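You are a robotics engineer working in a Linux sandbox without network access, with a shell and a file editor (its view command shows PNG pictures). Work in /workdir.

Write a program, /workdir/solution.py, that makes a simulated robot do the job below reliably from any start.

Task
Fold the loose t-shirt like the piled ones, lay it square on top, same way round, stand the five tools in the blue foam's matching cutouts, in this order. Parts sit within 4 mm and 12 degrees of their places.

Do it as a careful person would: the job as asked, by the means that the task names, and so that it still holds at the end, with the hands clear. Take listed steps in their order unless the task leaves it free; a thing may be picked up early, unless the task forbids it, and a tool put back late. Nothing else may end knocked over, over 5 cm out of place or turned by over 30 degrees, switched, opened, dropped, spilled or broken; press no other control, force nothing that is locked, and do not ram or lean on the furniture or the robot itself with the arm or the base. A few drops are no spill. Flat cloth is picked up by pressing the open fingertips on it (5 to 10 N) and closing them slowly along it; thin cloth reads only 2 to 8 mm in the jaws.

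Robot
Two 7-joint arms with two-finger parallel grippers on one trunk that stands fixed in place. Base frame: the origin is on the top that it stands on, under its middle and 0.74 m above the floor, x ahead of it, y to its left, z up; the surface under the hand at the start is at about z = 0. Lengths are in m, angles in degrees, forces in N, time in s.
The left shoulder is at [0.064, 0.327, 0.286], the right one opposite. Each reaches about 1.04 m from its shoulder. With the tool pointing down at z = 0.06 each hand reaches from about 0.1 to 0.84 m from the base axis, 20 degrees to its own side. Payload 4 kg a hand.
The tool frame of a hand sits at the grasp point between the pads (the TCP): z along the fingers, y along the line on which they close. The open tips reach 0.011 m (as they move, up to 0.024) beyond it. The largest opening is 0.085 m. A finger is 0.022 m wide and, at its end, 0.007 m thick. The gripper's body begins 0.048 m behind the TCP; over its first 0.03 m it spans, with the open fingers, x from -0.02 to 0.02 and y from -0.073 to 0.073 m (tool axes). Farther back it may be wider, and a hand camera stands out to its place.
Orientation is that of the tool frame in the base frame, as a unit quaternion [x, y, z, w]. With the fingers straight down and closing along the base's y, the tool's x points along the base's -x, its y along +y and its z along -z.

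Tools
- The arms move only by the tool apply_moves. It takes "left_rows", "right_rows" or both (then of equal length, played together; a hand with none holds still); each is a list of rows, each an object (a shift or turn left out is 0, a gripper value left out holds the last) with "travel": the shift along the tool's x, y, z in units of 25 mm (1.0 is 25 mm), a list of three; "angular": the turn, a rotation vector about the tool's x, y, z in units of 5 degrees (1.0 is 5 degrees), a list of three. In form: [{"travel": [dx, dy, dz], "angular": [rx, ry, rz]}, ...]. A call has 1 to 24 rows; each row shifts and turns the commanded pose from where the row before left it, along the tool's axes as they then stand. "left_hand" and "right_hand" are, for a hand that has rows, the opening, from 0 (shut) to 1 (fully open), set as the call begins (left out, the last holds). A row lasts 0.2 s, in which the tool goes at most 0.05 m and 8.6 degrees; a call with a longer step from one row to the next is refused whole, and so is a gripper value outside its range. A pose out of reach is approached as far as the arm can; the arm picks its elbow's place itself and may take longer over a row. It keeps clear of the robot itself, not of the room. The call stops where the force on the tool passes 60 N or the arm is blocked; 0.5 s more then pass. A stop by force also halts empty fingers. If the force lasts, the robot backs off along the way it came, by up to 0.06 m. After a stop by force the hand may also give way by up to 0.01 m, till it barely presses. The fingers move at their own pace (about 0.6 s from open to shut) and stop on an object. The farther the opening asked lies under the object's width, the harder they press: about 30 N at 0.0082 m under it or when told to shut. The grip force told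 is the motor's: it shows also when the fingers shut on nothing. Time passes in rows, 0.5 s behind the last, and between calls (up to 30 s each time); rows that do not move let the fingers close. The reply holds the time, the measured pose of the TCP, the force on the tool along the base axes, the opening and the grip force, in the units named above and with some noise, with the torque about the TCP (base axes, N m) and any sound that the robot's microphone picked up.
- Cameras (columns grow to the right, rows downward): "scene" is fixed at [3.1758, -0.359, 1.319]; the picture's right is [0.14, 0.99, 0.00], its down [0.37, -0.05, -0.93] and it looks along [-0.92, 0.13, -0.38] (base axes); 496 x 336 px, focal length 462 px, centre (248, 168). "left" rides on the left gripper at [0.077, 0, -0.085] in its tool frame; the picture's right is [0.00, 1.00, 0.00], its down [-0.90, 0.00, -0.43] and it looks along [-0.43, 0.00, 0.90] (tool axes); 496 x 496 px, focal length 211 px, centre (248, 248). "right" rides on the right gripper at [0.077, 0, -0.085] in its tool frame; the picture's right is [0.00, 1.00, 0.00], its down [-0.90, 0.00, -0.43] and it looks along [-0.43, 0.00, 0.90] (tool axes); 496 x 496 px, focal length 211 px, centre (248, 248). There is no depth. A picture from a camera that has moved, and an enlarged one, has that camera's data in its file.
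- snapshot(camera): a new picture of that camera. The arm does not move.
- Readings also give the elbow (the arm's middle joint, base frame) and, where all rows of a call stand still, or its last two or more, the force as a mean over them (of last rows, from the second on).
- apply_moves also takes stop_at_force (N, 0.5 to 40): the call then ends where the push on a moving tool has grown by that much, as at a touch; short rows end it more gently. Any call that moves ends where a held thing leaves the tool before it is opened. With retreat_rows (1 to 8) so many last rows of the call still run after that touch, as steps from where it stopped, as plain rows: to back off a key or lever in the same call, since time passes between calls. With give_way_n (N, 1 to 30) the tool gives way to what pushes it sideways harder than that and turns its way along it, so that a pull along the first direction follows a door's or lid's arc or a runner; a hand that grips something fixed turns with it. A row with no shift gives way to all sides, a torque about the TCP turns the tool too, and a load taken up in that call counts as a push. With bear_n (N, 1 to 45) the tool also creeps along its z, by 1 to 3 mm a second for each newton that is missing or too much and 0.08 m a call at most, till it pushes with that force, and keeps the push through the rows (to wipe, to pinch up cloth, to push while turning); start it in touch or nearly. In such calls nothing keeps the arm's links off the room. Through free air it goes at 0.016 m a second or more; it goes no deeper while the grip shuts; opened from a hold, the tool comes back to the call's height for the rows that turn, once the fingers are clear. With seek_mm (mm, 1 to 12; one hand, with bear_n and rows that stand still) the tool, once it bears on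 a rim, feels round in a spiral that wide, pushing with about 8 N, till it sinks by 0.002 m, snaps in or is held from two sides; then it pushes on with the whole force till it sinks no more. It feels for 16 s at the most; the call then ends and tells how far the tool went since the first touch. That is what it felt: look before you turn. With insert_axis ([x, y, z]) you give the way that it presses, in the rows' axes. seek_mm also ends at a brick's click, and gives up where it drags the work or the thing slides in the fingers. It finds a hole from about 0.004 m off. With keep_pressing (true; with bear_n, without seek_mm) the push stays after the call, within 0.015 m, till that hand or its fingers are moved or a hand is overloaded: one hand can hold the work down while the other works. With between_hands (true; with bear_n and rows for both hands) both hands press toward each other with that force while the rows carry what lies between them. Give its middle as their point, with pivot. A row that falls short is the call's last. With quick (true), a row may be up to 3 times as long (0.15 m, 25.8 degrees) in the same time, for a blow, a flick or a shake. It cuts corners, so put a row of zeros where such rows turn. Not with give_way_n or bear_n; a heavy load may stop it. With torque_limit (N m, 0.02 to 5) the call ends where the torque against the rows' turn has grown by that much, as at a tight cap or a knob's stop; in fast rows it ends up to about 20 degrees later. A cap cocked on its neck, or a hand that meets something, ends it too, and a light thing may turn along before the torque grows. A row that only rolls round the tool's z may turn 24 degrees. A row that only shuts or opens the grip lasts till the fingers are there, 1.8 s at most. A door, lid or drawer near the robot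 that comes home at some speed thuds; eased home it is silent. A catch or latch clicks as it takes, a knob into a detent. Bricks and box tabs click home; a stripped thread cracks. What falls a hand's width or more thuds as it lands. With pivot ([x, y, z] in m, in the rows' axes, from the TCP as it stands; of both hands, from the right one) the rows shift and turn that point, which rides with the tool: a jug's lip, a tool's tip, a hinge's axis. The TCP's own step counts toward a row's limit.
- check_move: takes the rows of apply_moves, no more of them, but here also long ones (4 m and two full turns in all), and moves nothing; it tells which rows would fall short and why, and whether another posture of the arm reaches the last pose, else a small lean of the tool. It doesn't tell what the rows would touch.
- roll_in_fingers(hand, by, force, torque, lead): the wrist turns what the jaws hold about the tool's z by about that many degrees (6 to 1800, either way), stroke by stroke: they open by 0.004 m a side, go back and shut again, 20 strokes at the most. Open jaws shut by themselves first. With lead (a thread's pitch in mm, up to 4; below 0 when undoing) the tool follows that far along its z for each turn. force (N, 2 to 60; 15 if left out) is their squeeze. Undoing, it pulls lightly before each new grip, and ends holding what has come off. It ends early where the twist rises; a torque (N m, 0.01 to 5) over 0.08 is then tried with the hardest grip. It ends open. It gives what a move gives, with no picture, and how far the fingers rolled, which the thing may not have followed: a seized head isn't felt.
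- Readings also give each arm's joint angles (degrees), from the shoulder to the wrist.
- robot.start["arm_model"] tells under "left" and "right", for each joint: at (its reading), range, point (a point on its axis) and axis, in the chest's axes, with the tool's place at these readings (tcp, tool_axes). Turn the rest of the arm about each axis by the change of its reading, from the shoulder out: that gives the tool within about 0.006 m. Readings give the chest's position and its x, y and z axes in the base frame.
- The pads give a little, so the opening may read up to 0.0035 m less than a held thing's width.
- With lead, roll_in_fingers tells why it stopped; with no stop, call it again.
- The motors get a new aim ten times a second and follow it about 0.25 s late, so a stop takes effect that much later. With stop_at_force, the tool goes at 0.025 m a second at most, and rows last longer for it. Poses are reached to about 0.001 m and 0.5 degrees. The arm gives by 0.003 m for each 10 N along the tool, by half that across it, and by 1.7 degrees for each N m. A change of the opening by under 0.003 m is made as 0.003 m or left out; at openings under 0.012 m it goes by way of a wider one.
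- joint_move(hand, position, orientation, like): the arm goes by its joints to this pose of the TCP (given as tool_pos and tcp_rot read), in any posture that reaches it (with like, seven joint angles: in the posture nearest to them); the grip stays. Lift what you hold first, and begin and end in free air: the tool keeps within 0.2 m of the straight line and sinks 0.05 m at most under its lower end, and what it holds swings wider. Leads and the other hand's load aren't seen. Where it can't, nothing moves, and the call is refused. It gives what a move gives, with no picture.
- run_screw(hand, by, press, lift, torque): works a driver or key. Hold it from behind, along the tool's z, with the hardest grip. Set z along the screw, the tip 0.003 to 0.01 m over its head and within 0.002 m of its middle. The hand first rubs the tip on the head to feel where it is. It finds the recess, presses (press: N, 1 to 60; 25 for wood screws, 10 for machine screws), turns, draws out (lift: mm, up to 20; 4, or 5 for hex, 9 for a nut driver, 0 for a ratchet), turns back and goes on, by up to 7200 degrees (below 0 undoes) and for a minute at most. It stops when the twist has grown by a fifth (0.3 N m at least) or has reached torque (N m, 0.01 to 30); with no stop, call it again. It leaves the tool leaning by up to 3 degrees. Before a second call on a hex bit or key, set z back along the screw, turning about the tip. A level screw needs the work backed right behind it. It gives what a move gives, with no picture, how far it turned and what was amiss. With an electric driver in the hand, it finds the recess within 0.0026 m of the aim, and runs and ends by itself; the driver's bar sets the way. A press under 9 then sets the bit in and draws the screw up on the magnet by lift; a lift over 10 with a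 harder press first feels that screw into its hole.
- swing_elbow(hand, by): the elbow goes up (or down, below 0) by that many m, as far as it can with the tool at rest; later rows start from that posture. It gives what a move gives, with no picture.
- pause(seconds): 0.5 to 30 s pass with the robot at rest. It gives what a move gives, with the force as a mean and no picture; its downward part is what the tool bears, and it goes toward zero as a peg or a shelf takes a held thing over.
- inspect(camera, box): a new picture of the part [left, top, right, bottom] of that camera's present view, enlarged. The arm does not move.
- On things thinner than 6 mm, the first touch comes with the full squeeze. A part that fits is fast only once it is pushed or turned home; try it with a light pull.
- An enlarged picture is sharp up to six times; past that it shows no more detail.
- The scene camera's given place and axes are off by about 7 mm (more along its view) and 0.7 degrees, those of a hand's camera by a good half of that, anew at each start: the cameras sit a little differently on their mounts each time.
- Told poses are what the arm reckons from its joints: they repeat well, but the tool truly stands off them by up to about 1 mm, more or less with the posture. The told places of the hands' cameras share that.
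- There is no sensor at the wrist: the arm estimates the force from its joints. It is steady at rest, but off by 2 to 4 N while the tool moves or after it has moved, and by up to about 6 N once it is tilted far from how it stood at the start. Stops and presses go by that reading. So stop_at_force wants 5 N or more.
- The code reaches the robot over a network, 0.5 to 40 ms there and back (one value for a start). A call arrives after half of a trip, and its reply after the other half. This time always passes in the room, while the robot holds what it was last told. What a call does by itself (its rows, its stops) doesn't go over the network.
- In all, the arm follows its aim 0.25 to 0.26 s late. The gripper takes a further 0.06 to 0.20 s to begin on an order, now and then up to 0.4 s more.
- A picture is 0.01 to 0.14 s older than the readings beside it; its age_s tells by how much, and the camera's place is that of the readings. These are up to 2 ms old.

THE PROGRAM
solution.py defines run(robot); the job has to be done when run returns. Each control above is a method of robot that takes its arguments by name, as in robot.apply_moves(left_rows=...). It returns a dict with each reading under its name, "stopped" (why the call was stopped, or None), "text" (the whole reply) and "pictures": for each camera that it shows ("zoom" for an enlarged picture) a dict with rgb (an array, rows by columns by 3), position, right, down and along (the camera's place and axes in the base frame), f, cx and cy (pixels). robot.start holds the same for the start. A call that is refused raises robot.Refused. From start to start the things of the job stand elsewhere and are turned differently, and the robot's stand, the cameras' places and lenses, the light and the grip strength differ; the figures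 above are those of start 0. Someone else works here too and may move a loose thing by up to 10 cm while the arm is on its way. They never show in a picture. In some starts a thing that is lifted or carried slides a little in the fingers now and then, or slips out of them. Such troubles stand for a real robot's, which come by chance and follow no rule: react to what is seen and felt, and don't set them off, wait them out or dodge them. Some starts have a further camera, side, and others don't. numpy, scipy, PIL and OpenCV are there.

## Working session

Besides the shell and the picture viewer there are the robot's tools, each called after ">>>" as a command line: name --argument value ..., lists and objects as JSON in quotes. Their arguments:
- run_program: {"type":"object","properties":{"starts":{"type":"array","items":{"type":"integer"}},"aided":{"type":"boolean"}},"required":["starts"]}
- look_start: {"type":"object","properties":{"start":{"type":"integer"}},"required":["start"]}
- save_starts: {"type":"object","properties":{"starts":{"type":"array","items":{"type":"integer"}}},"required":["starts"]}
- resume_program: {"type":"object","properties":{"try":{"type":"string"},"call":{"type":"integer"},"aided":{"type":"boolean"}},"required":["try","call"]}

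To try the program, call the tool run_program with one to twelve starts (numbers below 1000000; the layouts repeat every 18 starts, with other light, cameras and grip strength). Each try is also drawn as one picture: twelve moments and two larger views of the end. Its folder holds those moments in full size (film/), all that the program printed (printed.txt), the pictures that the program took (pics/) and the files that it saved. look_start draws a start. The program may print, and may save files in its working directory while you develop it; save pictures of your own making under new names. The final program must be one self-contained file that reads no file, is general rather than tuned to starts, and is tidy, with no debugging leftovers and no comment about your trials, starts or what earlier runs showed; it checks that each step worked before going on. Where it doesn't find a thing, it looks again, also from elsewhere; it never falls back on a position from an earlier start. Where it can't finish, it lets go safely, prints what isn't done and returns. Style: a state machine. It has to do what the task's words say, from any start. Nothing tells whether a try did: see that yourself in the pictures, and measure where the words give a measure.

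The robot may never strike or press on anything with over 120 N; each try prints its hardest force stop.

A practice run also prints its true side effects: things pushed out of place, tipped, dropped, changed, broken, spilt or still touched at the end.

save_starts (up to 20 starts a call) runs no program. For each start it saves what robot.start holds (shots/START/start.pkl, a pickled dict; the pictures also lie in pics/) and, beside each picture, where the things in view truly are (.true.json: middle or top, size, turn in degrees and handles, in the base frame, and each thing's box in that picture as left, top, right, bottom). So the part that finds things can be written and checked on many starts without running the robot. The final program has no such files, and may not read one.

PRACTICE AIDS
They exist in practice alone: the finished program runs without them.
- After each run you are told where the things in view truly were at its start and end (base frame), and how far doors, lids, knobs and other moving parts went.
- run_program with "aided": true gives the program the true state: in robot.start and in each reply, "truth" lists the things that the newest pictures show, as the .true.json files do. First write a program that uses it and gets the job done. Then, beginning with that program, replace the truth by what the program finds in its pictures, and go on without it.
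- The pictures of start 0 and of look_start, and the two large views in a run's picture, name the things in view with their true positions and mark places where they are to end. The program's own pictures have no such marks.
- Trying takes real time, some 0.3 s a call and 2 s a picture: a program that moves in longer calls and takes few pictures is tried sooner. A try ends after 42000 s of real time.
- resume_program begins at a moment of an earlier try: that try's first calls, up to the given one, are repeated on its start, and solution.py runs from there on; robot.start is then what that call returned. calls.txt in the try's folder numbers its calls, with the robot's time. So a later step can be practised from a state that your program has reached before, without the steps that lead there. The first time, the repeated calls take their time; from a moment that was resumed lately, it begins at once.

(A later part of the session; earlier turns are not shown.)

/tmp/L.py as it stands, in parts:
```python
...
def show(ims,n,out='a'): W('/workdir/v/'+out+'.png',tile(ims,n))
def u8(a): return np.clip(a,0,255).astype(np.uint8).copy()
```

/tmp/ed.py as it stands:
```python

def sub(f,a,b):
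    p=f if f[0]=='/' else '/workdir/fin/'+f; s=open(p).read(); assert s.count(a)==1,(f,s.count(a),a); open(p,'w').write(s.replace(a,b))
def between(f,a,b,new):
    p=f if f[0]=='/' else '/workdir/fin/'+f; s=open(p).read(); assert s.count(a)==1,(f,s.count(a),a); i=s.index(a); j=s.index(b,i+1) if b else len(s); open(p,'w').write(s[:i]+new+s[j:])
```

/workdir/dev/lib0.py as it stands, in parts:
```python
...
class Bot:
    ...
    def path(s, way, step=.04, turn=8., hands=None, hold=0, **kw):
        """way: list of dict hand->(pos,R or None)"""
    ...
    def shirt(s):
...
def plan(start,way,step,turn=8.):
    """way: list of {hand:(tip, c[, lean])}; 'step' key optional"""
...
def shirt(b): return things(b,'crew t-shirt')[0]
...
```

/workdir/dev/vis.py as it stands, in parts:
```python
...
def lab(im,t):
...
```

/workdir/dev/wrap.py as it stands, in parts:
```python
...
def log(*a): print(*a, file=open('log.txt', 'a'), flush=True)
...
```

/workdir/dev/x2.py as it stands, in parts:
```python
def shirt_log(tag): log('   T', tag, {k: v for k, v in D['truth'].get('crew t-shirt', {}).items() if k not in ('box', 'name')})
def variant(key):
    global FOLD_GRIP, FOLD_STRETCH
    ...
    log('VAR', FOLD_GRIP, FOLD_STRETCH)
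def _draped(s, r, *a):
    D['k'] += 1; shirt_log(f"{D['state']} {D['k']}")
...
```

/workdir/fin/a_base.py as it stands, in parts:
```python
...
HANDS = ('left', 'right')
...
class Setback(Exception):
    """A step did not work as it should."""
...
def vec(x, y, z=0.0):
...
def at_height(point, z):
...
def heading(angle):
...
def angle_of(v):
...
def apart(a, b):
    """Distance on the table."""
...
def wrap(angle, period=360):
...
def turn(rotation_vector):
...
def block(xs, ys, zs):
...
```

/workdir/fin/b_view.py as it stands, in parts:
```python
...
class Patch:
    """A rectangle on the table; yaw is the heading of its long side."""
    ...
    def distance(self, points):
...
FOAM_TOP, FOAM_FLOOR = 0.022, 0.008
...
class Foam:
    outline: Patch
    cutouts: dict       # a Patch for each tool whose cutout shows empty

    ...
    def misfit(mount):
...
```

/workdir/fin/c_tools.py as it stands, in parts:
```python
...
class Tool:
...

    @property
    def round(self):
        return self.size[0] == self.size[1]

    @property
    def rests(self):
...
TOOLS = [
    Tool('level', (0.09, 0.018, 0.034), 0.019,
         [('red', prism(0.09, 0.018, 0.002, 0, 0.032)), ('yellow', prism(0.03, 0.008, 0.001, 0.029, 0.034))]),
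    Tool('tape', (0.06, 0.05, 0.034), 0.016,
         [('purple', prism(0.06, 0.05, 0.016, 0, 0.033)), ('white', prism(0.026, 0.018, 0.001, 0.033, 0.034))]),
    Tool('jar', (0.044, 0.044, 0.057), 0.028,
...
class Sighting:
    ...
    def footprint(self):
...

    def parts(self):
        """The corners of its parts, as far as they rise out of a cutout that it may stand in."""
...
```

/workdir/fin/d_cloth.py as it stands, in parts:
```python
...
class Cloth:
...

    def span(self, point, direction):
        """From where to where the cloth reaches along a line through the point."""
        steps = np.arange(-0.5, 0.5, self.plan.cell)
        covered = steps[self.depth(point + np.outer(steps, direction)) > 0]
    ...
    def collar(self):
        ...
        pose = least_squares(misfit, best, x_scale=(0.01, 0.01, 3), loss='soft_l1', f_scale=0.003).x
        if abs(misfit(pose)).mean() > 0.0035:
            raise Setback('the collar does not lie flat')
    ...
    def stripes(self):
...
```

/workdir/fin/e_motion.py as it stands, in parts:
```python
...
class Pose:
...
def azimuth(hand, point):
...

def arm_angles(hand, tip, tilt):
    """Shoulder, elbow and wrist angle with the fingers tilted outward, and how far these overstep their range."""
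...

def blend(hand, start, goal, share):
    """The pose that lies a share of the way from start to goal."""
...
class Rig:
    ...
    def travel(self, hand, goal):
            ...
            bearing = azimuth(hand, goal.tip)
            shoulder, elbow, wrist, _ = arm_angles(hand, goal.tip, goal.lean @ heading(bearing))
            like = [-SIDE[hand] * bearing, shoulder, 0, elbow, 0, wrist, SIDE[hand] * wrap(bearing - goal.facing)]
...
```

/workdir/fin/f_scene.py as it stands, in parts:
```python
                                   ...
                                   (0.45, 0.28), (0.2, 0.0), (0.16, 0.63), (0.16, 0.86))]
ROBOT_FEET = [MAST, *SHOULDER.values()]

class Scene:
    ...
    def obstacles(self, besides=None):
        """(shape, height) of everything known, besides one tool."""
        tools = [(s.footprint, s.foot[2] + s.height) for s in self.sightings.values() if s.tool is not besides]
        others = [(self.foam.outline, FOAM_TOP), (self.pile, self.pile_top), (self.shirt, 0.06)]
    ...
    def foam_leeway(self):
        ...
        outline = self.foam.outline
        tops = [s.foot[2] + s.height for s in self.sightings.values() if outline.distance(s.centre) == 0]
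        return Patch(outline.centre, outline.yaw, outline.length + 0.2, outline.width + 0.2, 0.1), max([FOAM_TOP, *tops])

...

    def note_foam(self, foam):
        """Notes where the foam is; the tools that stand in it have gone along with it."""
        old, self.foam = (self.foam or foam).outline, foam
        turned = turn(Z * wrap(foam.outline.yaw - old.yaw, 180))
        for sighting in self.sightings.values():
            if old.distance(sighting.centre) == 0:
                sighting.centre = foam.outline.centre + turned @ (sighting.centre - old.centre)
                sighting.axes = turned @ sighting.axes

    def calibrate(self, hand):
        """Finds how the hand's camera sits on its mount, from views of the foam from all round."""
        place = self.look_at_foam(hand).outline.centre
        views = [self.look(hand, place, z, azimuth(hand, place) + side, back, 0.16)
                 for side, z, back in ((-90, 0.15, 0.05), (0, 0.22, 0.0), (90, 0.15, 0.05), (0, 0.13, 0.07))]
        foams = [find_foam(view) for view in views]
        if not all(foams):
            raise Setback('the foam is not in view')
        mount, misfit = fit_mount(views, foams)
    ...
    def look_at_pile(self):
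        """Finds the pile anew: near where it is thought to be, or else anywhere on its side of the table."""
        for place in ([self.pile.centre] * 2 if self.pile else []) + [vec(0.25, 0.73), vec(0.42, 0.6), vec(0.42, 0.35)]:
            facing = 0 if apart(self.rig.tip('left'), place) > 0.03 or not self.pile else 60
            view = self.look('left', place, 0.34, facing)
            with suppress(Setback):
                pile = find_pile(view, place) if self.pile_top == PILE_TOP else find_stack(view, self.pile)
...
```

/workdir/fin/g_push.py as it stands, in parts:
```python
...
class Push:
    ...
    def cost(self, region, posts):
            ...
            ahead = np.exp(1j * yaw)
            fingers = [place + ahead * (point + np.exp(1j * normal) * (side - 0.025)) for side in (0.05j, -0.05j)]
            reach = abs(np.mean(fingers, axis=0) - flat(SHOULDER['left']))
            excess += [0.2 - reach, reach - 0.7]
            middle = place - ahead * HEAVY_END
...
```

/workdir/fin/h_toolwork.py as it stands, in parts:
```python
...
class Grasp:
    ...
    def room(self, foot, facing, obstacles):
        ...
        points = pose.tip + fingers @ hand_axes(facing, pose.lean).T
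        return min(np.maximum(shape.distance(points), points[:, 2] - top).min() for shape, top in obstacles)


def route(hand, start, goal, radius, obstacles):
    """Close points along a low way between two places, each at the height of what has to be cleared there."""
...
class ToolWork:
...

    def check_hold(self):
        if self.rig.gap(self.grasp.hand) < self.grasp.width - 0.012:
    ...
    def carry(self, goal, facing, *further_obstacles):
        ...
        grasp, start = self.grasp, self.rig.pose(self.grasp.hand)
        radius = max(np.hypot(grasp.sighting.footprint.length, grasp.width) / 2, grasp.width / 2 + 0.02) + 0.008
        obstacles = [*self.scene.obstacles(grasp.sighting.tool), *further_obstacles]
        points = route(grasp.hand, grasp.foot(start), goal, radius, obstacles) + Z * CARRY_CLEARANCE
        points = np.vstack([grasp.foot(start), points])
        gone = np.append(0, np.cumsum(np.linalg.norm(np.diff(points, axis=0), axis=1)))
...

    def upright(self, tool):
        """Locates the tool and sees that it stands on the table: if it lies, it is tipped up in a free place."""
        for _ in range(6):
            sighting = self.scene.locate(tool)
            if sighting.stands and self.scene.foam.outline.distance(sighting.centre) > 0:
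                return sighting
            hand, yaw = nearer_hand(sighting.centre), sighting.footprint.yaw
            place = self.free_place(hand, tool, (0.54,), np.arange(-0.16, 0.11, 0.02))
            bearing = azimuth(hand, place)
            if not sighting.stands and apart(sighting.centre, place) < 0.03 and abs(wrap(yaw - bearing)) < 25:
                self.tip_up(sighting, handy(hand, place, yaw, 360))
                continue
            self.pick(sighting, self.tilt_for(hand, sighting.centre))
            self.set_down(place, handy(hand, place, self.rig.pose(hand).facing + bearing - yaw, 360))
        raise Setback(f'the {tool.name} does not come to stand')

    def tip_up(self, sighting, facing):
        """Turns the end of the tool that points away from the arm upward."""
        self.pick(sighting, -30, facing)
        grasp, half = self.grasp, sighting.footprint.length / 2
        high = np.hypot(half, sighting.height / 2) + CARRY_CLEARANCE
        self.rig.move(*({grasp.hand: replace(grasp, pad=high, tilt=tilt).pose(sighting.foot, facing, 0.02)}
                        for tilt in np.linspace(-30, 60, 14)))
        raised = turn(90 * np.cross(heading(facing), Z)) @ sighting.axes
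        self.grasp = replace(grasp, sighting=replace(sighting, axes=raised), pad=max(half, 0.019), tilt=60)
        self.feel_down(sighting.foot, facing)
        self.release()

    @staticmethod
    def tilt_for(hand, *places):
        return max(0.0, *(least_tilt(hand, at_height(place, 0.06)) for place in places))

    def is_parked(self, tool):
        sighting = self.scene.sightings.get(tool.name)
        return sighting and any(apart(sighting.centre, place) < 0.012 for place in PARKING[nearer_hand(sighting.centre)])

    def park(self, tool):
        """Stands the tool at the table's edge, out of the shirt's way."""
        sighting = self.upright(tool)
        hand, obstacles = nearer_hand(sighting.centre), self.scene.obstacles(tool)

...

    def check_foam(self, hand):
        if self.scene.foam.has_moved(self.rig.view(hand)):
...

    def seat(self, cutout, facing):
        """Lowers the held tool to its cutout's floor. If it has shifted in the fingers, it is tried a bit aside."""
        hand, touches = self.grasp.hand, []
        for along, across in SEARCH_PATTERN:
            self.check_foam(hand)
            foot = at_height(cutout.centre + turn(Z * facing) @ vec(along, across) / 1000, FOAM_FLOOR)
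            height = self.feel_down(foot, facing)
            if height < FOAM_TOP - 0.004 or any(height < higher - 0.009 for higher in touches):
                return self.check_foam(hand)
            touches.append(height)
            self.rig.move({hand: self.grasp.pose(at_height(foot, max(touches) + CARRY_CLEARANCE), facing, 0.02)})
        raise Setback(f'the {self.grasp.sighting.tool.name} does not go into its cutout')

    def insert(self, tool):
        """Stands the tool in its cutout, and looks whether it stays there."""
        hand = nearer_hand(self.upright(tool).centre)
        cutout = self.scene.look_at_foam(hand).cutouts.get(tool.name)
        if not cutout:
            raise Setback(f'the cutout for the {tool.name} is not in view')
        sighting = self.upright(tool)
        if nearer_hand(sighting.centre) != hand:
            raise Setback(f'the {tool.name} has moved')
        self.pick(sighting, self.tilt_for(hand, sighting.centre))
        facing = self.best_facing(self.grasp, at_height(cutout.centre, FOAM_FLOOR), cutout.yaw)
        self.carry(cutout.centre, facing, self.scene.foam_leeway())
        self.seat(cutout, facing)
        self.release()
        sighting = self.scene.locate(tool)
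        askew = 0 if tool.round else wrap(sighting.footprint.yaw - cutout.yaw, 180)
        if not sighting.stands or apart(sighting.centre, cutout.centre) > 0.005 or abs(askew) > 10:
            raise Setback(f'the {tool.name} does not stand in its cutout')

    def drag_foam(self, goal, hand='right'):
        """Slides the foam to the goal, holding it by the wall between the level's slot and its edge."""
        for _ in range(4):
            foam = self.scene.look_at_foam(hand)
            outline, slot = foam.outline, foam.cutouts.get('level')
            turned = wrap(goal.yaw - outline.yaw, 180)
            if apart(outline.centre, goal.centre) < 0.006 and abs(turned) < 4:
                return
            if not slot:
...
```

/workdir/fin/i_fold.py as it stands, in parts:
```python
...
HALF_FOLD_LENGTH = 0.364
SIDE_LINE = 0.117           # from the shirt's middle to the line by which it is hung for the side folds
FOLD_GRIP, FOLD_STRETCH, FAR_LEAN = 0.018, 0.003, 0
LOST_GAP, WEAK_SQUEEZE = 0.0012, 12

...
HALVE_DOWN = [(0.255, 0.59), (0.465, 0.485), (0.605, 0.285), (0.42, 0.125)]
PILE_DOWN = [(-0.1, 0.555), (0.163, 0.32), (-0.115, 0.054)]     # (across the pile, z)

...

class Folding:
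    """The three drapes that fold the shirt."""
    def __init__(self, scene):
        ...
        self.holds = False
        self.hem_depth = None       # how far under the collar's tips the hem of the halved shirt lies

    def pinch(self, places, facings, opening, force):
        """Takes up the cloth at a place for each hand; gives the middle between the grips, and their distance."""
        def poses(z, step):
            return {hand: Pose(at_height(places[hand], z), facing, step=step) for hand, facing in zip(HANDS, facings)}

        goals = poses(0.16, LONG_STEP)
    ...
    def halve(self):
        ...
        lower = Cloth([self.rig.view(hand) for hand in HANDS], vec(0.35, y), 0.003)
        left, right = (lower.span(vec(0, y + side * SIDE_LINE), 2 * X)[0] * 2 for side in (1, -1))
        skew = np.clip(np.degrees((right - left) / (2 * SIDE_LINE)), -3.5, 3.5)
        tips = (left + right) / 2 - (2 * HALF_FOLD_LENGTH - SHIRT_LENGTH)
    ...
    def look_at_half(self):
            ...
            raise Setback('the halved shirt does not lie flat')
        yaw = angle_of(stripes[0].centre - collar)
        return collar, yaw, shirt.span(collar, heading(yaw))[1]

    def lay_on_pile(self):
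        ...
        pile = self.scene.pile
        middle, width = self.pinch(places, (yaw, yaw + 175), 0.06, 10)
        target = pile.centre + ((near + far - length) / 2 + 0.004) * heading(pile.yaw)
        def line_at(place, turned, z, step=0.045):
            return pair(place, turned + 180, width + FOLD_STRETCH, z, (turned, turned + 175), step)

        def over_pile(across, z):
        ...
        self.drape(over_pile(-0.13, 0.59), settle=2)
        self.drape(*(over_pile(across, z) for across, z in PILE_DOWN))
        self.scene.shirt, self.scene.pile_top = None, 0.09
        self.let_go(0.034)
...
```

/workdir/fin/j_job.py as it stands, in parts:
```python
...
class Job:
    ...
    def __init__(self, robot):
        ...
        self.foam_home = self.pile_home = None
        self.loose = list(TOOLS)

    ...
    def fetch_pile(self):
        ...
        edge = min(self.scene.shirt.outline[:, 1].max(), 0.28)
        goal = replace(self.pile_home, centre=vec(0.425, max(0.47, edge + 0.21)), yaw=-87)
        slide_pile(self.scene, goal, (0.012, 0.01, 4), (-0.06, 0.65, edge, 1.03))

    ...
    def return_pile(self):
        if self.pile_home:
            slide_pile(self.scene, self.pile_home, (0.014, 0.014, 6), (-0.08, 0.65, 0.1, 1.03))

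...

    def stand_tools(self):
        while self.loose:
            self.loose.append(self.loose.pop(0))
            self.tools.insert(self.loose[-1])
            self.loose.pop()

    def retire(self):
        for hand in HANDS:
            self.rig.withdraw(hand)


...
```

```bash
cd /workdir; python3 - <<'E'
import sys; sys.path.insert(0,'/tmp')
from L import *
ims=[]
for s in (0,3,4,7,9):
    im=cv2.imread(f'runs/015_start{s}/w08.png')[...,::-1]; ims.append(lab(cv2.resize(u8(im[:280,160:400]),None,fx=1.65,fy=1.65,interpolation=cv2.INTER_CUBIC),str(s)))
show(ims,5)
E
awk '/STATE lay_on_pile/{f=1} /STATE check_fold/{f=0} f' runs/015_start7/log.txt | cut -c1-330 | grep '^\['
```

```text
[233] apply t=385.6 real=2671  | r [ 0.399  -0.1863  0.3003] f-0 g85.1 F[-0.8, 0.3, 0.5] gf0.2 q[ 23   8   1  94   0  77 -23] 
[234] apply t=388.3 real=2678  | l [0.4    0.1563 0.2993] f-0 g85.1 F[-1.2, 1.1, 1.7] gf0.0 q[ 13  11 -17  92   3  78 -30] 
[237] joint t=399.3 real=2705  | r [ 0.5597 -0.135   0.1594] f175 g85.1 F[-1.8, 0.7, 1.0] gf0.0 q[ 21  37   0  78   0  66 154] 
[238] apply t=400.0 real=2706  | r [ 0.5586 -0.1349  0.1608] f175 g85.1 F[-1.3, 0.9, 1.0] gf0.0 q[ 21  36  -1  78   0  65 154] 
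[239] apply t=401.9 real=2711  | l [ 0.3138 -0.1362  0.1585] f1 g85.1 F[-1.4, 0.1, 1.0] gf0.0 q[ 50  38 -20  78  14  66 -73] 
[240] apply t=404.5 real=2781  | l [ 0.3133 -0.1389  0.0051] f-0 g60.1 F[-0.4, 0.1, 0.9] gf0.0 q[ 52  50 -16  88  17  45 -75] | r [ 0.5596 -0.1354  0.0034] f175 g60.4 F[-1.1, 0.9, 0.8] gf0.1 q[ 21  49  -1  87   1  44 154] 
[243] apply t=406.2 real=2928 {'bear_n': 10} | l [ 0.3137 -0.1395 -0.001 ] f-0 g61.1 F[-1.1, 1.9, 10.3] gf2.4 q[ 52  50 -16  87  17  44 -75] | r [ 0.5604 -0.1349 -0.0012] f175 g61.1 F[-2.4, -0.6, 10.4] gf2.1 q[ 21  49  -1  87   1  43 153] 
[244] apply t=408.5 real=3135 {'bear_n': 10} | l [ 0.3149 -0.1411  0.0046] f0 g6.9 F[1.2, -0.8, 10.7] gf18.6 q[ 52  50 -16  88  17  44 -75] | r [ 0.5617 -0.1337  0.0043] f176 g7.3 F[-1.0, 0.5, 10.2] gf25.5 q[ 20  49  -1  87   1  44 153] 
[245] apply t=413.4 real=3456  | l [0.2944 0.2987 0.5873] f-88 g5.9 F[-0.6, -2.6, 0.0] gf16.0 q[-18 -20  -8  68 -10 107  92] | r [0.3072 0.0434 0.5859] f88 g6.9 F[-1.2, 3.3, 0.1] gf23.9 q[ 59  10   4  41  -2 106  32] 
[246] apply t=415.7 real=3582  | l [0.293  0.5588 0.59  ] f-87 g5.9 F[-0.1, -5.6, 1.4] gf16.9 q[-20  -8  18  59   5 106 128] | r [0.3059 0.3009 0.5885] f88 g6.3 F[-0.9, 5.1, -0.6] gf23.5 q[70 25  4 34 -3 77 20] 
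[248] apply t=420.6 real=3878  | l [0.3093 0.5585 0.0549] f-87 g6.3 F[2.7, -2.0, 3.6] gf17.4 q[-33  26  13 126 -12  29 142] | r [0.3225 0.3003 0.0577] f87 g6.3 F[-1.3, 3.4, 2.9] gf23.9 q[69 64  6 42 -5 75 22] 
[250] apply t=421.8 real=3950  | l [0.3092 0.5585 0.0538] f-87 g34.3 F[1.6, -0.2, 1.1] gf0.0 q[-33  26  13 126 -12  29 142] | r [0.3215 0.2993 0.0556] f87 g34.3 F[-2.1, 0.6, 1.3] gf0.1 q[69 64  6 42 -5 74 22] 
[251] apply t=423.1 real=4001  | l [0.3093 0.559  0.1744] f-87 g34.3 F[-1.8, 0.2, 1.2] gf0.0 q[-29  12  16 115  -4  53 134] | r [0.3225 0.3001 0.1763] f87 g34.3 F[-1.2, 1.5, 0.6] gf0.1 q[69 58  5 32 -4 88 21] 
[252] apply t=426.9 real=4011  | r [ 0.3775 -0.4216  0.2757] f-0 g34.3 F[-1.2, -0.4, 1.2] gf0.2 q[ 18   4  37 104  -3  72  20] 
```

View /workdir/v/a.png

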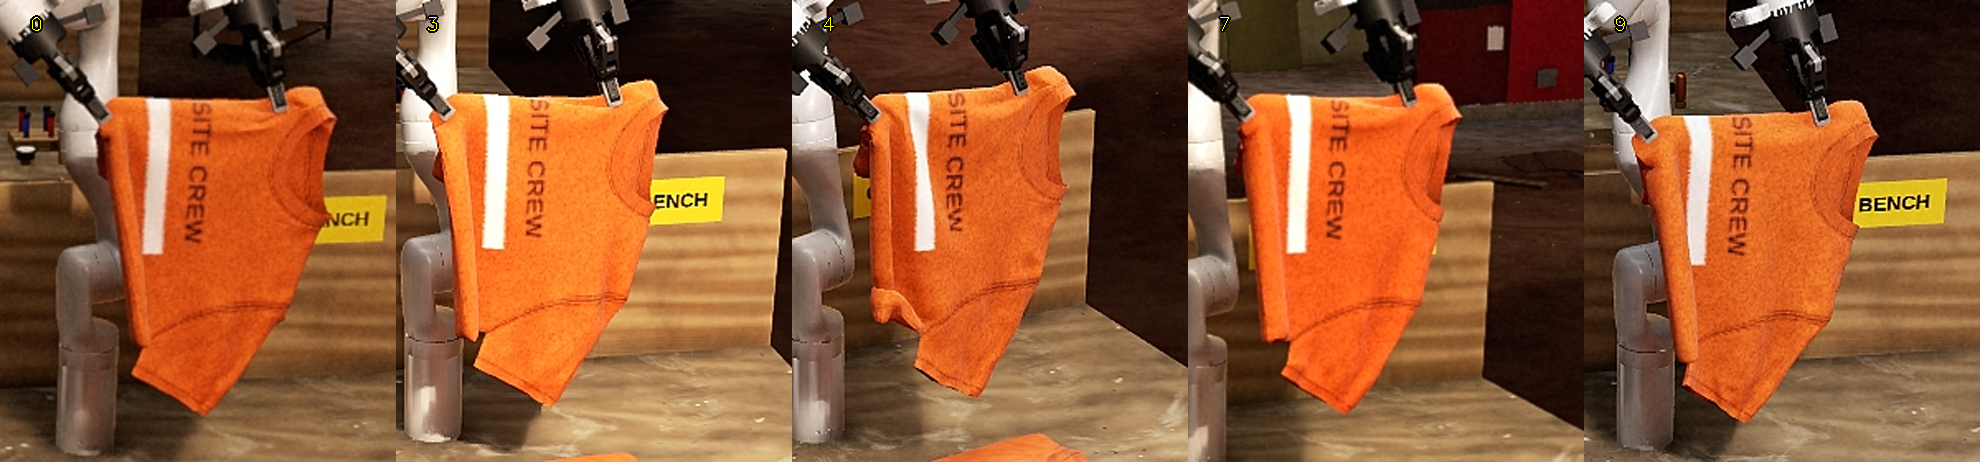

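```bash
cd /tmp; cp -r /workdir/fin /workdir/dev/fin_015; cat > /tmp/e1.py <<'E'
from ed import *
# ---- motion: leans as vectors
between('e_motion.py','def arm_angles(','def blend(','''def arm_angles(hand, tip, lean):
    """Shoulder, elbow and wrist angle for tips and leans, and how far these overstep their range."""
    tilt = np.radians(np.linalg.norm(lean, axis=-1, keepdims=True))
    fingers = np.radians(lean) * np.sinc(tilt / np.pi) - Z * np.cos(tilt)
    x, y, up = np.moveaxis(tip - WRIST_TO_TIP * fingers - SHOULDER[hand], -1, 0)
    out, span = np.hypot(x, y), np.sqrt(x * x + y * y + up * up)
    outward = np.degrees(np.arcsin((fingers[..., 0] * x + fingers[..., 1] * y) / out))

    def corner(a, b, opposite):
        return np.degrees(np.arccos(np.clip((a * a + b * b - opposite * opposite) / (2 * a * b), -1, 1)))

    elbow = 180 - corner(UPPER_ARM, FOREARM, span)
    forearm = np.degrees(np.arctan2(out, up)) + corner(span, FOREARM, UPPER_ARM)
    wrist = 180 - outward - forearm
    strain = sum(np.maximum(excess, 0) for excess in (500 * (span - 0.705), elbow - 138, abs(wrist) - 106))
    return forearm - elbow, elbow, wrist, strain


def least_lean(hand, tip, wish=0 * Z):
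    """The lean nearest to the one wished for with which the arm reaches the tip."""
    tilts = np.arange(-40, 70.1, 0.25)
    leans = wish + np.outer(tilts, heading(azimuth(hand, tip)))
    return leans[np.argmin(20 * arm_angles(hand, tip, leans)[3] + abs(tilts))]


''')
sub('e_motion.py','arm_angles(hand, goal.tip, goal.lean @ heading(bearing))','arm_angles(hand, goal.tip, goal.lean)')
# ---- cloth
sub('d_cloth.py','if abs(misfit(pose)).mean() > 0.0035:','if abs(misfit(pose)).mean() > 0.006:')
sub('d_cloth.py','''    def span(self, point, direction):
        """From where to where the cloth reaches along a line through the point."""
        steps = np.arange(-0.5, 0.5, self.plan.cell)''','''    def span(self, point, direction):
        """From where to where the cloth reaches along a line through the point."""
        steps = np.arange(-0.6, 0.6, self.plan.cell)''')
# ---- scene
between('f_scene.py','    def note_foam(','    def calibrate(','''    def note_foam(self, foam):
        """Notes where the foam is. Its cutouts, seen or not, and the tools in them have gone along with it."""
        old, self.foam = self.foam or foam, foam
        turned = wrap(foam.outline.yaw - old.outline.yaw, 180)

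        def moved(point):
            return foam.outline.centre + turn(Z * turned) @ (point - old.outline.centre)

        whole = abs(foam.outline.length - old.outline.length) + abs(foam.outline.width - old.outline.width) < 0.005
        if whole and len(foam.cutouts) < len(old.cutouts):
            foam.cutouts = {name: replace(cutout, centre=moved(cutout.centre), yaw=cutout.yaw + turned)
                            for name, cutout in old.cutouts.items()}
        for sighting in self.sightings.values():
            if old.outline.distance(sighting.centre) == 0:
                sighting.centre, sighting.axes = moved(sighting.centre), turn(Z * turned) @ sighting.axes

''')
between('f_scene.py','        for place in ([self.pile.centre] * 2','            with suppress','''        known = [(self.pile.centre, facing) for facing in (0, 60)] if self.pile else []
        for place, facing in known + [(place, 0) for place in PILE_STATIONS]:
            view = self.look('left', place, 0.34, facing)
''')
sub('f_scene.py','ROBOT_FEET =','PILE_STATIONS = [vec(0.25, 0.73), vec(0.42, 0.6), vec(0.42, 0.35)]\nROBOT_FEET =')
sub('f_scene.py','''        return Patch(outline.centre, outline.yaw, outline.length + 0.2, outline.width + 0.2, 0.1), max([FOAM_TOP, *tops])''',
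'''        leeway = replace(outline, length=outline.length + 0.2, width=outline.width + 0.2, corner=0.1)
        return leeway, max([FOAM_TOP, *tops])''')
sub('b_view.py','''    cutouts: dict       # a Patch for each tool whose cutout shows empty''','''    cutouts: dict       # a Patch for each tool''')
# ---- push: the fingers' true reach behind the pile
sub('g_push.py','(side - 0.025))','(side - 0.045))')
sub('g_push.py','excess += [0.2 - reach, reach - 0.7]','excess += [0.2 - reach, reach - 0.72]')
# ---- tool work
between('h_toolwork.py','def route(','    def check_hold(','''    def strain(self, foot, facing):
        """How far the arm oversteps its range at a place and over it."""
        tips = np.array([at_height(foot, z) for z in (0.03, 0.1)])
        return arm_angles(self.hand, tips, self.tilt * heading(facing))[3].sum()

    def best_facing(self, foot, yaw, obstacles):
        """The merit and the facing that suit fingers and arm best, for a tool that has this yaw or is round."""
        bearing = azimuth(self.hand, foot)
        offs = range(-90, 91, 10) if self.sighting.footprint.corner else wrap(yaw - bearing + np.array([0, 180]))
        return max((min(self.room(foot, bearing + off, obstacles), 0.012) - 0.00003 * abs(off)
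                    - 0.002 * self.strain(foot, bearing + off), bearing + off) for off in offs if abs(off) < 130)


def grasp_of(sighting, tilt):
    pad = sighting.tool.grip + PAD_TO_TIP if sighting.stands else max(0.019, sighting.height / 2)
    return Grasp(nearer_hand(sighting.centre), sighting, sighting.footprint.width, pad, tilt)


def route(grasp, start, goal, obstacles):
    """Close points along a low way between two places, each at the height of what has to be cleared there."""
    radius = max(np.hypot(grasp.sighting.footprint.length, grasp.width) / 2, grasp.width / 2 + 0.02) + 0.008

    def heights(points):
        ramps = [top - 2 * np.maximum(shape.distance(points) - radius, 0) for shape, top in obstacles]
        return np.maximum(np.max(ramps, axis=0), 0)

    def ways(vias, count):
        share = np.linspace(0, 1, count)[:, None]
        vias = vias[:, None]
        return np.concatenate([start + share * (vias - start), vias + share * (goal - vias)], axis=1) * (1, 1, 0)

    vias = np.vstack([(start + goal) / 2, block(np.arange(0.22, 0.58, 0.035), np.arange(-0.36, 0.97, 0.035), (0,))])
    points = ways(vias, 40)
    outward = points - at_height(SHOULDER[grasp.hand], 0)
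    leans = grasp.tilt * outward / np.linalg.norm(outward, axis=2, keepdims=True)
    toll = 1 + 60 * heights(points) + 4 * arm_angles(grasp.hand, points + 0.04 * Z, leans)[3]
    best = np.argmin((np.linalg.norm(np.diff(points, axis=1), axis=2) * toll[:, 1:]).sum(axis=1))
    points = ways(vias[best:best + 1], 200)[0]
    points[:, 2] = heights(points)
    return points


class ToolWork:
    """Picking up, carrying and setting down the tools."""

    def __init__(self, scene):
        self.scene, self.rig = scene, scene.rig
        self.grasp = None

    def plan_grasp(self, sighting, *goals):
        """The grasp and the facing for a tool, with no more tilt than the reach calls for, there and at the goals."""
        obstacles, options = self.scene.obstacles(sighting.tool), []
        for grasp in (grasp_of(sighting, tilt) for tilt in range(-30, 31, 5)):
            merit, facing = grasp.best_facing(sighting.foot, sighting.footprint.yaw, obstacles)
            merit -= 0.002 * sum(grasp.strain(goal, azimuth(grasp.hand, goal)) for goal in goals)
            options.append((merit - 0.0005 * abs(grasp.tilt), grasp, facing))
        return max(options, key=lambda option: option[0])[1:]

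    def pick(self, grasp, facing):
        """Grips a tool; higher up than planned, if the fingers meet something beside it."""
        hand, sighting, foot = grasp.hand, grasp.sighting, grasp.sighting.foot
        over = foot + Z * (sighting.height - grasp.pad + 0.025)
        self.rig.move({hand: grasp.pose(at_height(foot, max(over[2], 0.07)), facing)}, {hand: grasp.pose(over, facing)},
                      fingers=grasp.width + FINGER_PLAY)
        touched = self.rig.move({hand: grasp.pose(foot, facing, 0.005)}, touch=8)
        short = grasp.foot(self.rig.pose(hand))[2] - foot[2]
        if touched and short > 0.006:
            grasp = replace(grasp, pad=grasp.pad + short + 0.002)
            if grasp.pad > sighting.height + PAD_TO_TIP - 0.008:
                raise Setback(f'the fingers came down on something at the {sighting.tool.name}')
            self.rig.move({hand: grasp.pose(foot, facing)})
        self.rig.stay([hand], fingers=0)
        if not -0.011 < self.rig.gap(hand) - grasp.width < 0.004:
            raise Setback(f'the {sighting.tool.name} is not in the fingers')
        self.grasp = grasp

    def take(self, sighting, *goals):
        """Picks a tool up. If another one leaves the fingers no room, that is put aside instead."""
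        grasp, facing = self.plan_grasp(sighting, *goals)
        for other in list(self.scene.sightings.values()):
            if other is not sighting and grasp.room(sighting.foot, facing, [other.obstacle]) < 0.001:
                self.pick(*self.plan_grasp(self.scene.locate(other.tool)))
                raise Setback(f'the {other.tool.name} is in the way of the {sighting.tool.name}')
        self.pick(grasp, facing)

''')
sub('h_toolwork.py','''for shape, top in obstacles)


    def strain''','''for shape, top in obstacles)

    def strain''')
sub('h_toolwork.py','''        radius = max(np.hypot(grasp.sighting.footprint.length, grasp.width) / 2, grasp.width / 2 + 0.02) + 0.008
        obstacles = [*self.scene.obstacles(grasp.sighting.tool), *further_obstacles]
        points = route(grasp.hand, grasp.foot(start), goal, radius, obstacles) + Z * CARRY_CLEARANCE
''','''        obstacles = [*self.scene.obstacles(grasp.sighting.tool), *further_obstacles]
        points = route(grasp, grasp.foot(start), goal, obstacles) + Z * CARRY_CLEARANCE
''')
between('h_toolwork.py','    def upright(','    def check_foam(','''    def upright(self, tool):
        """Locates the tool and sees that it stands on the table: if it lies, it is tipped up in a free place."""
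        for _ in range(6):
            sighting = self.scene.locate(tool)
            if sighting.stands and self.scene.foam.outline.distance(sighting.centre) > 0:
                return sighting
            hand, yaw = nearer_hand(sighting.centre), sighting.footprint.yaw
            goal = self.free_place(hand, tool, (0.58,), np.arange(-0.2, 0.07, 0.02))
            bearing = azimuth(hand, goal)
            place = goal - 0.05 * heading(bearing)
            if not sighting.stands and apart(sighting.centre, place) < 0.025 and abs(wrap(yaw - bearing)) < 25:
                self.tip_up(sighting, handy(hand, place, yaw, 360), goal)
                continue
            self.take(sighting, place)
            off = 0 if sighting.stands else np.clip(wrap(self.rig.pose(hand).facing - yaw), -110, 110)
            self.set_down(place, bearing + off)
        raise Setback(f'the {tool.name} does not come to stand')

    def tip_up(self, sighting, facing, goal):
        """Turns the end of the tool that points away from the arm upward, and stands it at the goal."""
        self.pick(grasp_of(sighting, -30), facing)
        grasp, half = self.grasp, sighting.footprint.length / 2
        high = replace(grasp, pad=np.hypot(half, sighting.height / 2) + CARRY_CLEARANCE)
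        self.rig.move(*({grasp.hand: replace(high, tilt=tilt).pose(foot, facing, 0.02)}
                        for tilt, foot in zip(np.linspace(-30, 60, 14), np.linspace(sighting.foot, goal, 14))))
        raised = turn(90 * np.cross(heading(facing), Z)) @ sighting.axes
        self.grasp = replace(grasp, sighting=replace(sighting, axes=raised), pad=max(half, 0.019), tilt=60)
        self.feel_down(goal, facing)
        self.release()

    def is_parked(self, tool):
        sighting = self.scene.sightings.get(tool.name)
        return sighting and min(apart(sighting.centre, place) for hand in HANDS for place in PARKING[hand]) < 0.02

    def park(self, tool):
        """Puts the tool at the table's edge, out of the shirt's way."""
        sighting = self.scene.locate(tool)
        hand, obstacles, shape = nearer_hand(sighting.centre), self.scene.obstacles(tool), sighting.footprint

        def room(place):
            ends = place + np.outer((-0.5, 0, 0.5), heading(azimuth(hand, place)) * (shape.length - shape.width))
            return min(0.022, min(other.distance(ends).min() for other, _ in obstacles) - shape.width / 2)

        place = max(PARKING[hand], key=room)
        if room(place) < 0.012:
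            raise Setback(f'there is no room to park the {tool.name}')
        self.take(sighting, place)
        self.set_down(place, azimuth(hand, place))
        self.scene.locate(tool)
        if not self.is_parked(tool):
            raise Setback(f'the {tool.name} has not stayed where it was put')

''')
between('h_toolwork.py','    def seat(','    def drag_foam(','''    def seat(self, cutout, facing):
        """Lowers the held tool to its cutout's floor. If it has shifted in the fingers, it is tried a bit aside."""
        hand = self.grasp.hand
        for along, across in SEARCH_PATTERN:
            self.check_foam(hand)
            foot = at_height(cutout.centre + turn(Z * facing) @ vec(along, across) / 1000, FOAM_FLOOR)
            height = self.feel_down(foot, facing)
            if height < FOAM_TOP - 0.004:
                return self.check_foam(hand)
            self.rig.move({hand: self.grasp.pose(at_height(foot, height + CARRY_CLEARANCE), facing, 0.02)})
            if height > FOAM_TOP + 0.012:
                break
        raise Setback(f'the {self.grasp.sighting.tool.name} does not go into its cutout')

    def is_seated(self, tool):
        sighting, cutout = self.scene.sightings.get(tool.name), self.scene.foam.cutouts.get(tool.name)
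        return (sighting and cutout and sighting.stands and apart(sighting.centre, cutout.centre) < 0.006
                and (tool.round or abs(wrap(sighting.footprint.yaw - cutout.yaw, 180)) < 10))

    def check_seat(self, tool):
        self.scene.locate(tool)
        if not self.is_seated(tool):
            raise Setback(f'the {tool.name} does not stand in its cutout')

    def insert(self, tool):
        """Stands the tool in its cutout, and looks whether it stays there."""
        self.scene.locate(tool)
        if self.is_seated(tool):
            return
        hand = nearer_hand(self.upright(tool).centre)
        cutout = self.scene.look_at_foam(hand).cutouts.get(tool.name)
        if not cutout:
            raise Setback(f'the cutout for the {tool.name} is not in view')
        sighting = self.scene.locate(tool)
        if nearer_hand(sighting.centre) != hand or not sighting.stands:
            raise Setback(f'the {tool.name} has moved')
        self.take(sighting, cutout.centre)
        foot = at_height(cutout.centre, FOAM_FLOOR)
        facing = self.grasp.best_facing(foot, cutout.yaw, self.scene.obstacles(tool))[1]
        self.carry(cutout.centre, facing, self.scene.foam_leeway())
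        self.seat(cutout, facing)
        self.release()
        self.check_seat(tool)

''')
sub('c_tools.py','''    def parts(self):''','''    @property
    def obstacle(self):
        return self.footprint, self.foot[2] + self.height

    def parts(self):''')
sub('f_scene.py','tools = [(s.footprint, s.foot[2] + s.height) for s in','tools = [s.obstacle for s in')
sub('f_scene.py','tops = [s.foot[2] + s.height for s in','tops = [s.obstacle[1] for s in')
between('j_job.py','    def stand_tools(','    def retire(','''    def stand_tools(self):
        """A tool that gives trouble goes to the end of the queue. At last all are looked at once more."""
        for tool in list(self.queue):
            self.queue.append(self.queue.pop(0))
            if not self.tools.is_seated(tool):
                self.tools.insert(tool)
        for tool in TOOLS:
            self.tools.check_seat(tool)

''')
sub('j_job.py','self.loose = list(TOOLS)','self.queue = list(TOOLS)')
sub('j_job.py',"goal = replace(self.pile_home, centre=vec(0.425, max(0.47, edge + 0.21)), yaw=-87)\n        slide_pile(self.scene, goal, (0.012, 0.01, 4), (-0.06, 0.65, edge, 1.03))",
"goal = replace(self.pile_home, centre=vec(0.425, max(0.475, edge + 0.21)), yaw=-87)\n        slide_pile(self.scene, goal, (0.013, 0.013, 4.5), (-0.08, 0.67, edge, 1.05))")
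sub('j_job.py',"(-0.08, 0.65, 0.1, 1.03)","(-0.1, 0.67, 0.1, 1.05)")
E
python3 e1.py; cd /workdir; grep -n "least_tilt\|arm_angles" fin/*
```

```text
fin/e_motion.py:43:def arm_angles(hand, tip, lean):
fin/e_motion.py:65:    return leans[np.argmin(20 * arm_angles(hand, tip, leans)[3] + abs(tilts))]
fin/e_motion.py:183:            shoulder, elbow, wrist, _ = arm_angles(hand, goal.tip, goal.lean)
fin/h_toolwork.py:36:        return arm_angles(self.hand, tips, self.tilt * heading(facing))[3].sum()
fin/h_toolwork.py:68:    toll = 1 + 60 * heights(points) + 4 * arm_angles(grasp.hand, points + 0.04 * Z, leans)[3]
```

```bash
cd /tmp; cat > /tmp/e2.py <<'E'
from ed import *
between('h_toolwork.py','    def take(','    def check_hold(','''    def take(self, sighting, *goals):
        """Picks a tool up, after putting aside any other one that leaves the fingers no room."""
        grasp, facing = self.plan_grasp(sighting, *goals)
        in_the_way = [other.tool for other in self.scene.sightings.values()
                      if other is not sighting and grasp.room(sighting.foot, facing, [other.obstacle]) < 0.001]
        for tool in in_the_way:
            self.pick(*self.plan_grasp(self.scene.locate(tool)))
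            self.put_aside()
        if in_the_way:
            grasp, facing = self.plan_grasp(self.scene.locate(sighting.tool), *goals)
        self.pick(grasp, facing)

''')
sub('h_toolwork.py','''        self.scene.locate(tool)
        if self.is_seated(tool):
            return
        hand =''','''        hand =''')
sub('i_fold.py','''SIDE_LINE = 0.117           # from''','''SIDE_LINE = 0.138           # from''')
sub('i_fold.py','''FOLD_GRIP, FOLD_STRETCH, FAR_LEAN = 0.018, 0.003, 0
''','''FOLD_GRIP, FOLD_STRETCH = 0.028, 0.012
FOLD_LEAN = 30              # the right hand has to lean this much over the pile, so it takes the fold leaning
''')
sub('i_fold.py','''PILE_DOWN = [(-0.1, 0.555), (0.163, 0.32), (-0.115, 0.054)]     # (across the pile, z)''',
'''PILE_OUT = [(-0.1, 0.555), (0.163, 0.32)]       # (across the pile, z)
PILE_BACK = [(0.05, 0.28), (-0.05, 0.19), (-0.115, 0.054)]''')
sub('i_fold.py','''class Folding:''','''def leaning(poses, lean):
    """The poses, with the right hand leaning along its fingertips' edge, whose low corner keeps the height."""
    tip = poses['right'].tip + 0.011 * np.sin(np.radians(np.linalg.norm(lean))) * Z
    return {**poses, 'right': replace(poses['right'], tip=tip, lean=least_lean('right', tip, lean))}


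class Folding:''')
sub('i_fold.py','def pinch(self, places, facings, opening, force):','def pinch(self, places, facings, opening, force, lean=0 * Z):')
sub('i_fold.py','''            return {hand: Pose(at_height(places[hand], z), facing, step=step) for hand, facing in zip(HANDS, facings)}
''','''            return leaning({hand: Pose(at_height(places[hand], z), facing, step=step)
                            for hand, facing in zip(HANDS, facings)}, lean)
''')
sub('i_fold.py','''        left, right = (lower.span(vec(0, y + side * SIDE_LINE), 2 * X)[0] * 2 for side in (1, -1))
''','''        left, right = (lower.span(vec(0, y + side * SIDE_LINE), X)[0] for side in (1, -1))
''')
sub('i_fold.py','''        yaw = angle_of(stripes[0].centre - collar)
        return collar, yaw, shirt.span(collar, heading(yaw))[1]
''','''        yaw = (angle_of(stripes[0].centre - collar) + wrap(stripes[0].yaw + 90, 180)) / 2
        return collar, yaw, shirt.span(collar, heading(yaw))[1]
''')
sub('i_fold.py','''(yaw, yaw + 175), 0.06, 10)''','''(yaw, yaw + 175), 0.06, 10, -FOLD_LEAN * heading(yaw))''')
sub('i_fold.py','''            return pair(place, turned + 180, width + FOLD_STRETCH, z, (turned, turned + 175), step)
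''','''            poses = pair(place, turned + 180, width + FOLD_STRETCH, z, (turned, turned + 175), step)
            return leaning(poses, -FOLD_LEAN * heading(turned))
''')
sub('i_fold.py','''        self.drape(*(over_pile(across, z) for across, z in PILE_DOWN))
''','''        for way in (PILE_OUT, PILE_BACK):
            self.drape(*(over_pile(across, z) for across, z in way))
''')
sub('i_fold.py','''        self.hem_depth = None       # how''','''        self.hem_depth = 0.09       # how''')
between('/workdir/dev/x2.py','def variant(key)','def _draped','''CHORD, ARC = [(-0.115, 0.054)], [(0.05, 0.28), (-0.05, 0.19), (-0.115, 0.054)]
def variant(key):
    global FOLD_GRIP, FOLD_STRETCH, FOLD_LEAN, PILE_OUT, PILE_BACK
    FOLD_LEAN, PILE_BACK, FOLD_STRETCH, FOLD_GRIP = {0:(30,CHORD,.012,.028),1:(30,ARC,.012,.028),3:(30,ARC,.012,.028),4:(30,ARC,.004,.028),7:(0,ARC,.012,.018),9:(20,ARC,.012,.024),
        13:(30,CHORD,.02,.028),14:(20,CHORD,.012,.024),43:(30,ARC,.02,.022),187:(30,ARC,.012,.038),5:(0,CHORD,.012,.018)}.get(key,(30,ARC,.012,.028))
    if key == 3: PILE_OUT = [(-0.1, 0.555), (0.2, 0.28)]; PILE_BACK = [(0.05, 0.26), (-0.05, 0.18), (-0.115, 0.054)]
    log('VAR', FOLD_LEAN, PILE_OUT, PILE_BACK, FOLD_STRETCH, FOLD_GRIP)
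''')
E
python3 e2.py; cd /workdir; python3 dev/mk2.py wrap.py x2.py; python3 dev/names.py; ls dev; cat dev/mk2.py
```

```text
undefined set()
unused {'check_fold', 'park_tools', 'clear_foam', 'fetch_pile', 'survey', 'stand_tools', 'retire', 'return_pile', 'return_foam'}
e1.py
e2.py
e3.py
e4.py
e5.py
e6.py
e7.py
fake.py
fin_015
lib0.py
mk.py
mk2.py
mont.py
names.py
sh.py
td.py
vis.py
wrap.py
x1.py
x2.py
import sys,pickle,glob,numpy as np
src=''.join(open(f).read() for f in sorted(glob.glob('/workdir/fin/?_*.py')))
if len(sys.argv)>1:
    K={}
    for f in glob.glob('/workdir/shots/*/start.pkl'):
        d=pickle.load(open(f,'rb')); K[tuple(float(x) for x in np.round(d['left_tool_pos'],3))]=int(f.split('/')[-2])
    src+=''.join(open('/workdir/dev/'+f).read()+'\n' for f in sys.argv[1:])+'KEYS='+repr(K)+'\n'
open('/workdir/solution.py','w').write(src); compile(src,'s','exec')
```

```bash
cd /workdir; cat dev/fake.py; head -30 dev/td.py
```

```text
"""kinematic stand-in for dry runs: min-norm IK, prints joint-limit and clearance problems"""
import sys,pickle,json,glob,numpy as np,importlib.util,os
from scipy.spatial.transform import Rotation as Rot
sys.path.insert(0,'/workdir/dev')
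import lib0
def segd(a,b,c,d):
    s=np.linspace(0,1,12)[:,None]; P=a+(b-a)*s; Q=c+(d-c)*s
    return np.linalg.norm(P[:,None]-Q[None],axis=2).min()
class Fake:
    class Refused(Exception): pass
    def __init__(s,n):
        s.start=pickle.load(open(f'/workdir/shots/{n}/start.pkl','rb')); T={}
        for f in glob.glob(f'/workdir/shots/{n}/pics/*.true.json'):
            for t in json.load(open(f))['things']: T[t['name']]=t
        s.truth=list(T.values()); s.start['truth']=s.truth
        s.arm={h:lib0.Arm(m) for h,m in s.start['arm_model'].items()}; s.q={h:np.array(s.start[h+'_joint angles']) for h in s.arm}
        s.p={h:s.arm[h].fk(s.q[h])[:2] for h in s.arm}; s.t=0; s.g={'left':.085,'right':.085}; s.n=0
    def rep(s,**k):
        s.n+=1; r={'t':round(s.t,1),'stopped':None,'text':'t:','truth':s.truth,'pictures':{**s.start['pictures'],'zoom':s.start['pictures']['left']}}
        for h in s.arm:
            r.update({h+'_tool_pos':s.p[h][0].tolist(),h+'_tcp_rot':Rot.from_matrix(s.p[h][1]).as_quat().tolist(),h+'_contact_force':[0,0,0],h+'_ft_torque':[0,0,0],h+'_finger_gap':s.g[h],h+'_gripper_force':0,h+'_joint angles':s.q[h].tolist()})
        return r
    def snapshot(s,**k): return s.rep()
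    inspect=pause=snapshot
    def joint_move(s,hand,position,orientation,like=None):
        R=Rot.from_quat(orientation).as_matrix(); s.q[hand],e=s.arm[hand].ik(np.array(position),R,like); s.p[hand]=(np.array(position),R); s.t+=6; return s.rep()
    def caps(s,h):
        c,R,P,X=s.arm[h].fk(s.q[h]); z=R[:,2]; x=R[:,0]; y=R[:,1]
        return {'col':(P[1]*[1,1,0],P[1],.048),'up':(P[1],P[3],.048),'fore':(P[3],P[5],.045),'wr':(P[5],c-.13*z,.045),'body':(c-.075*z-.035*y,c-.075*z+.035*y,.035),'fing':(c-.05*z,c+.015*z,.015),'cam':(c+.07*x-.11*z-.035*y,c+.07*x-.11*z+.035*y,.022)}
    def apply_moves(s,**k):
        n=max(len(k.get(h+'_rows') or []) for h in s.arm); assert n<=24; msg={}
        for i in range(n):
            for h in s.arm:
                if k.get(h+'_rows'):
                    r=k[h+'_rows'][i]; tr=np.array(r.get('travel',[0,0,0]))*.025; an=np.array(r.get('angular',[0,0,0]))*5
                    lim=3 if k.get('quick') else 1
                    assert np.linalg.norm(tr)<=.05*lim and np.linalg.norm(an)<=8.6*lim,(tr,an)
                    if k.get('stop_at_force') and i>3: continue
                    p,R=s.p[h]; s.p[h]=(p+R@tr,R@Rot.from_rotvec(an,degrees=True).as_matrix())
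                    q0=s.q[h].copy(); q0[2]*=.9
                    s.q[h],e=s.arm[h].ik(*s.p[h],q0,False)
                    if e>.002: msg[h+' ik']=(round(e,3),s.p[h][0].round(2),s.q[h].round())
                    if abs(s.q[h]-q0).max()>25: msg[h+' jump']=(s.p[h][0].round(2),q0.round(),s.q[h].round())
            C={h:s.caps(h) for h in s.arm}; mast=(np.array([-.03,0,0]),np.array([-.06,0,.85]),.03)
            pairs=[(a+'L-'+c+'R',C['left'][a],C['right'][c]) for a in C['left'] for c in C['right']]+[(a+h[0]+'-mast',C[h][a],mast) for h in C for a in C[h]]+[(a+h[0]+'-own',C[h][a],C[h][o]) for h in C for a in('wr','body','cam') for o in ('col','up')]
            for nm,a,c in pairs:
                d=segd(a[0],a[1],c[0],c[1])-a[2]-c[2]
                if d<.03 and d<msg.get(nm,1): msg[nm]=round(d,3)
        for h in s.arm:
            if k.get(h+'_hand') is not None: s.g[h]=max(.004,.085*k[h+'_hand'])
        s.t+=.2*n+.5
        if msg: print('   !!',s.n+1,msg)
        return s.rep()
if __name__=='__main__':
    os.makedirs('/tmp/dry',exist_ok=True); os.chdir('/tmp/dry')
    sp=importlib.util.spec_from_file_location('sol','/workdir/solution.py'); m=importlib.util.module_from_spec(sp); sp.loader.exec_module(m)
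    for n in sys.argv[1:]:
        f=Fake(int(n))
        if hasattr(m,'dry'): m.dry(f)
        m.run(f)
import sys,cv2,numpy as np,os
sys.path.insert(0,'/workdir/dev')
from vis import *
# usage: td.py out ncols res x0,x1,y0,y1 z files(prefix; l and r merged when no extension)
out,n,res=sys.argv[1],int(sys.argv[2]),float(sys.argv[3]); x0,x1,y0,y1=map(float,sys.argv[4].split(',')); z=float(sys.argv[5]); ims=[]
for f in sys.argv[6:]:
    if f.endswith('.pkl'):
        if not os.path.exists(f): continue
        im=rect(L(f),x0,x1,y0,y1,res,z)
    else:
        if not os.path.exists(f+'l.pkl'): continue
        a,b=L(f+'l.pkl'),L(f+'r.pkl'); im=rect(a,x0,x1,y0,y1,res,z); im2=rect(b,x0,x1,y0,y1,res,z)
        k=int((y1-(a['position'][1]+b['position'][1])/2)/res); im[:,k:]=im2[:,k:]
    ims.append(lab(im,f.replace('runs/','').replace('.pkl','').replace('_start','_')))
W('/workdir/v/'+out+'.png',tile(ims,n))
```

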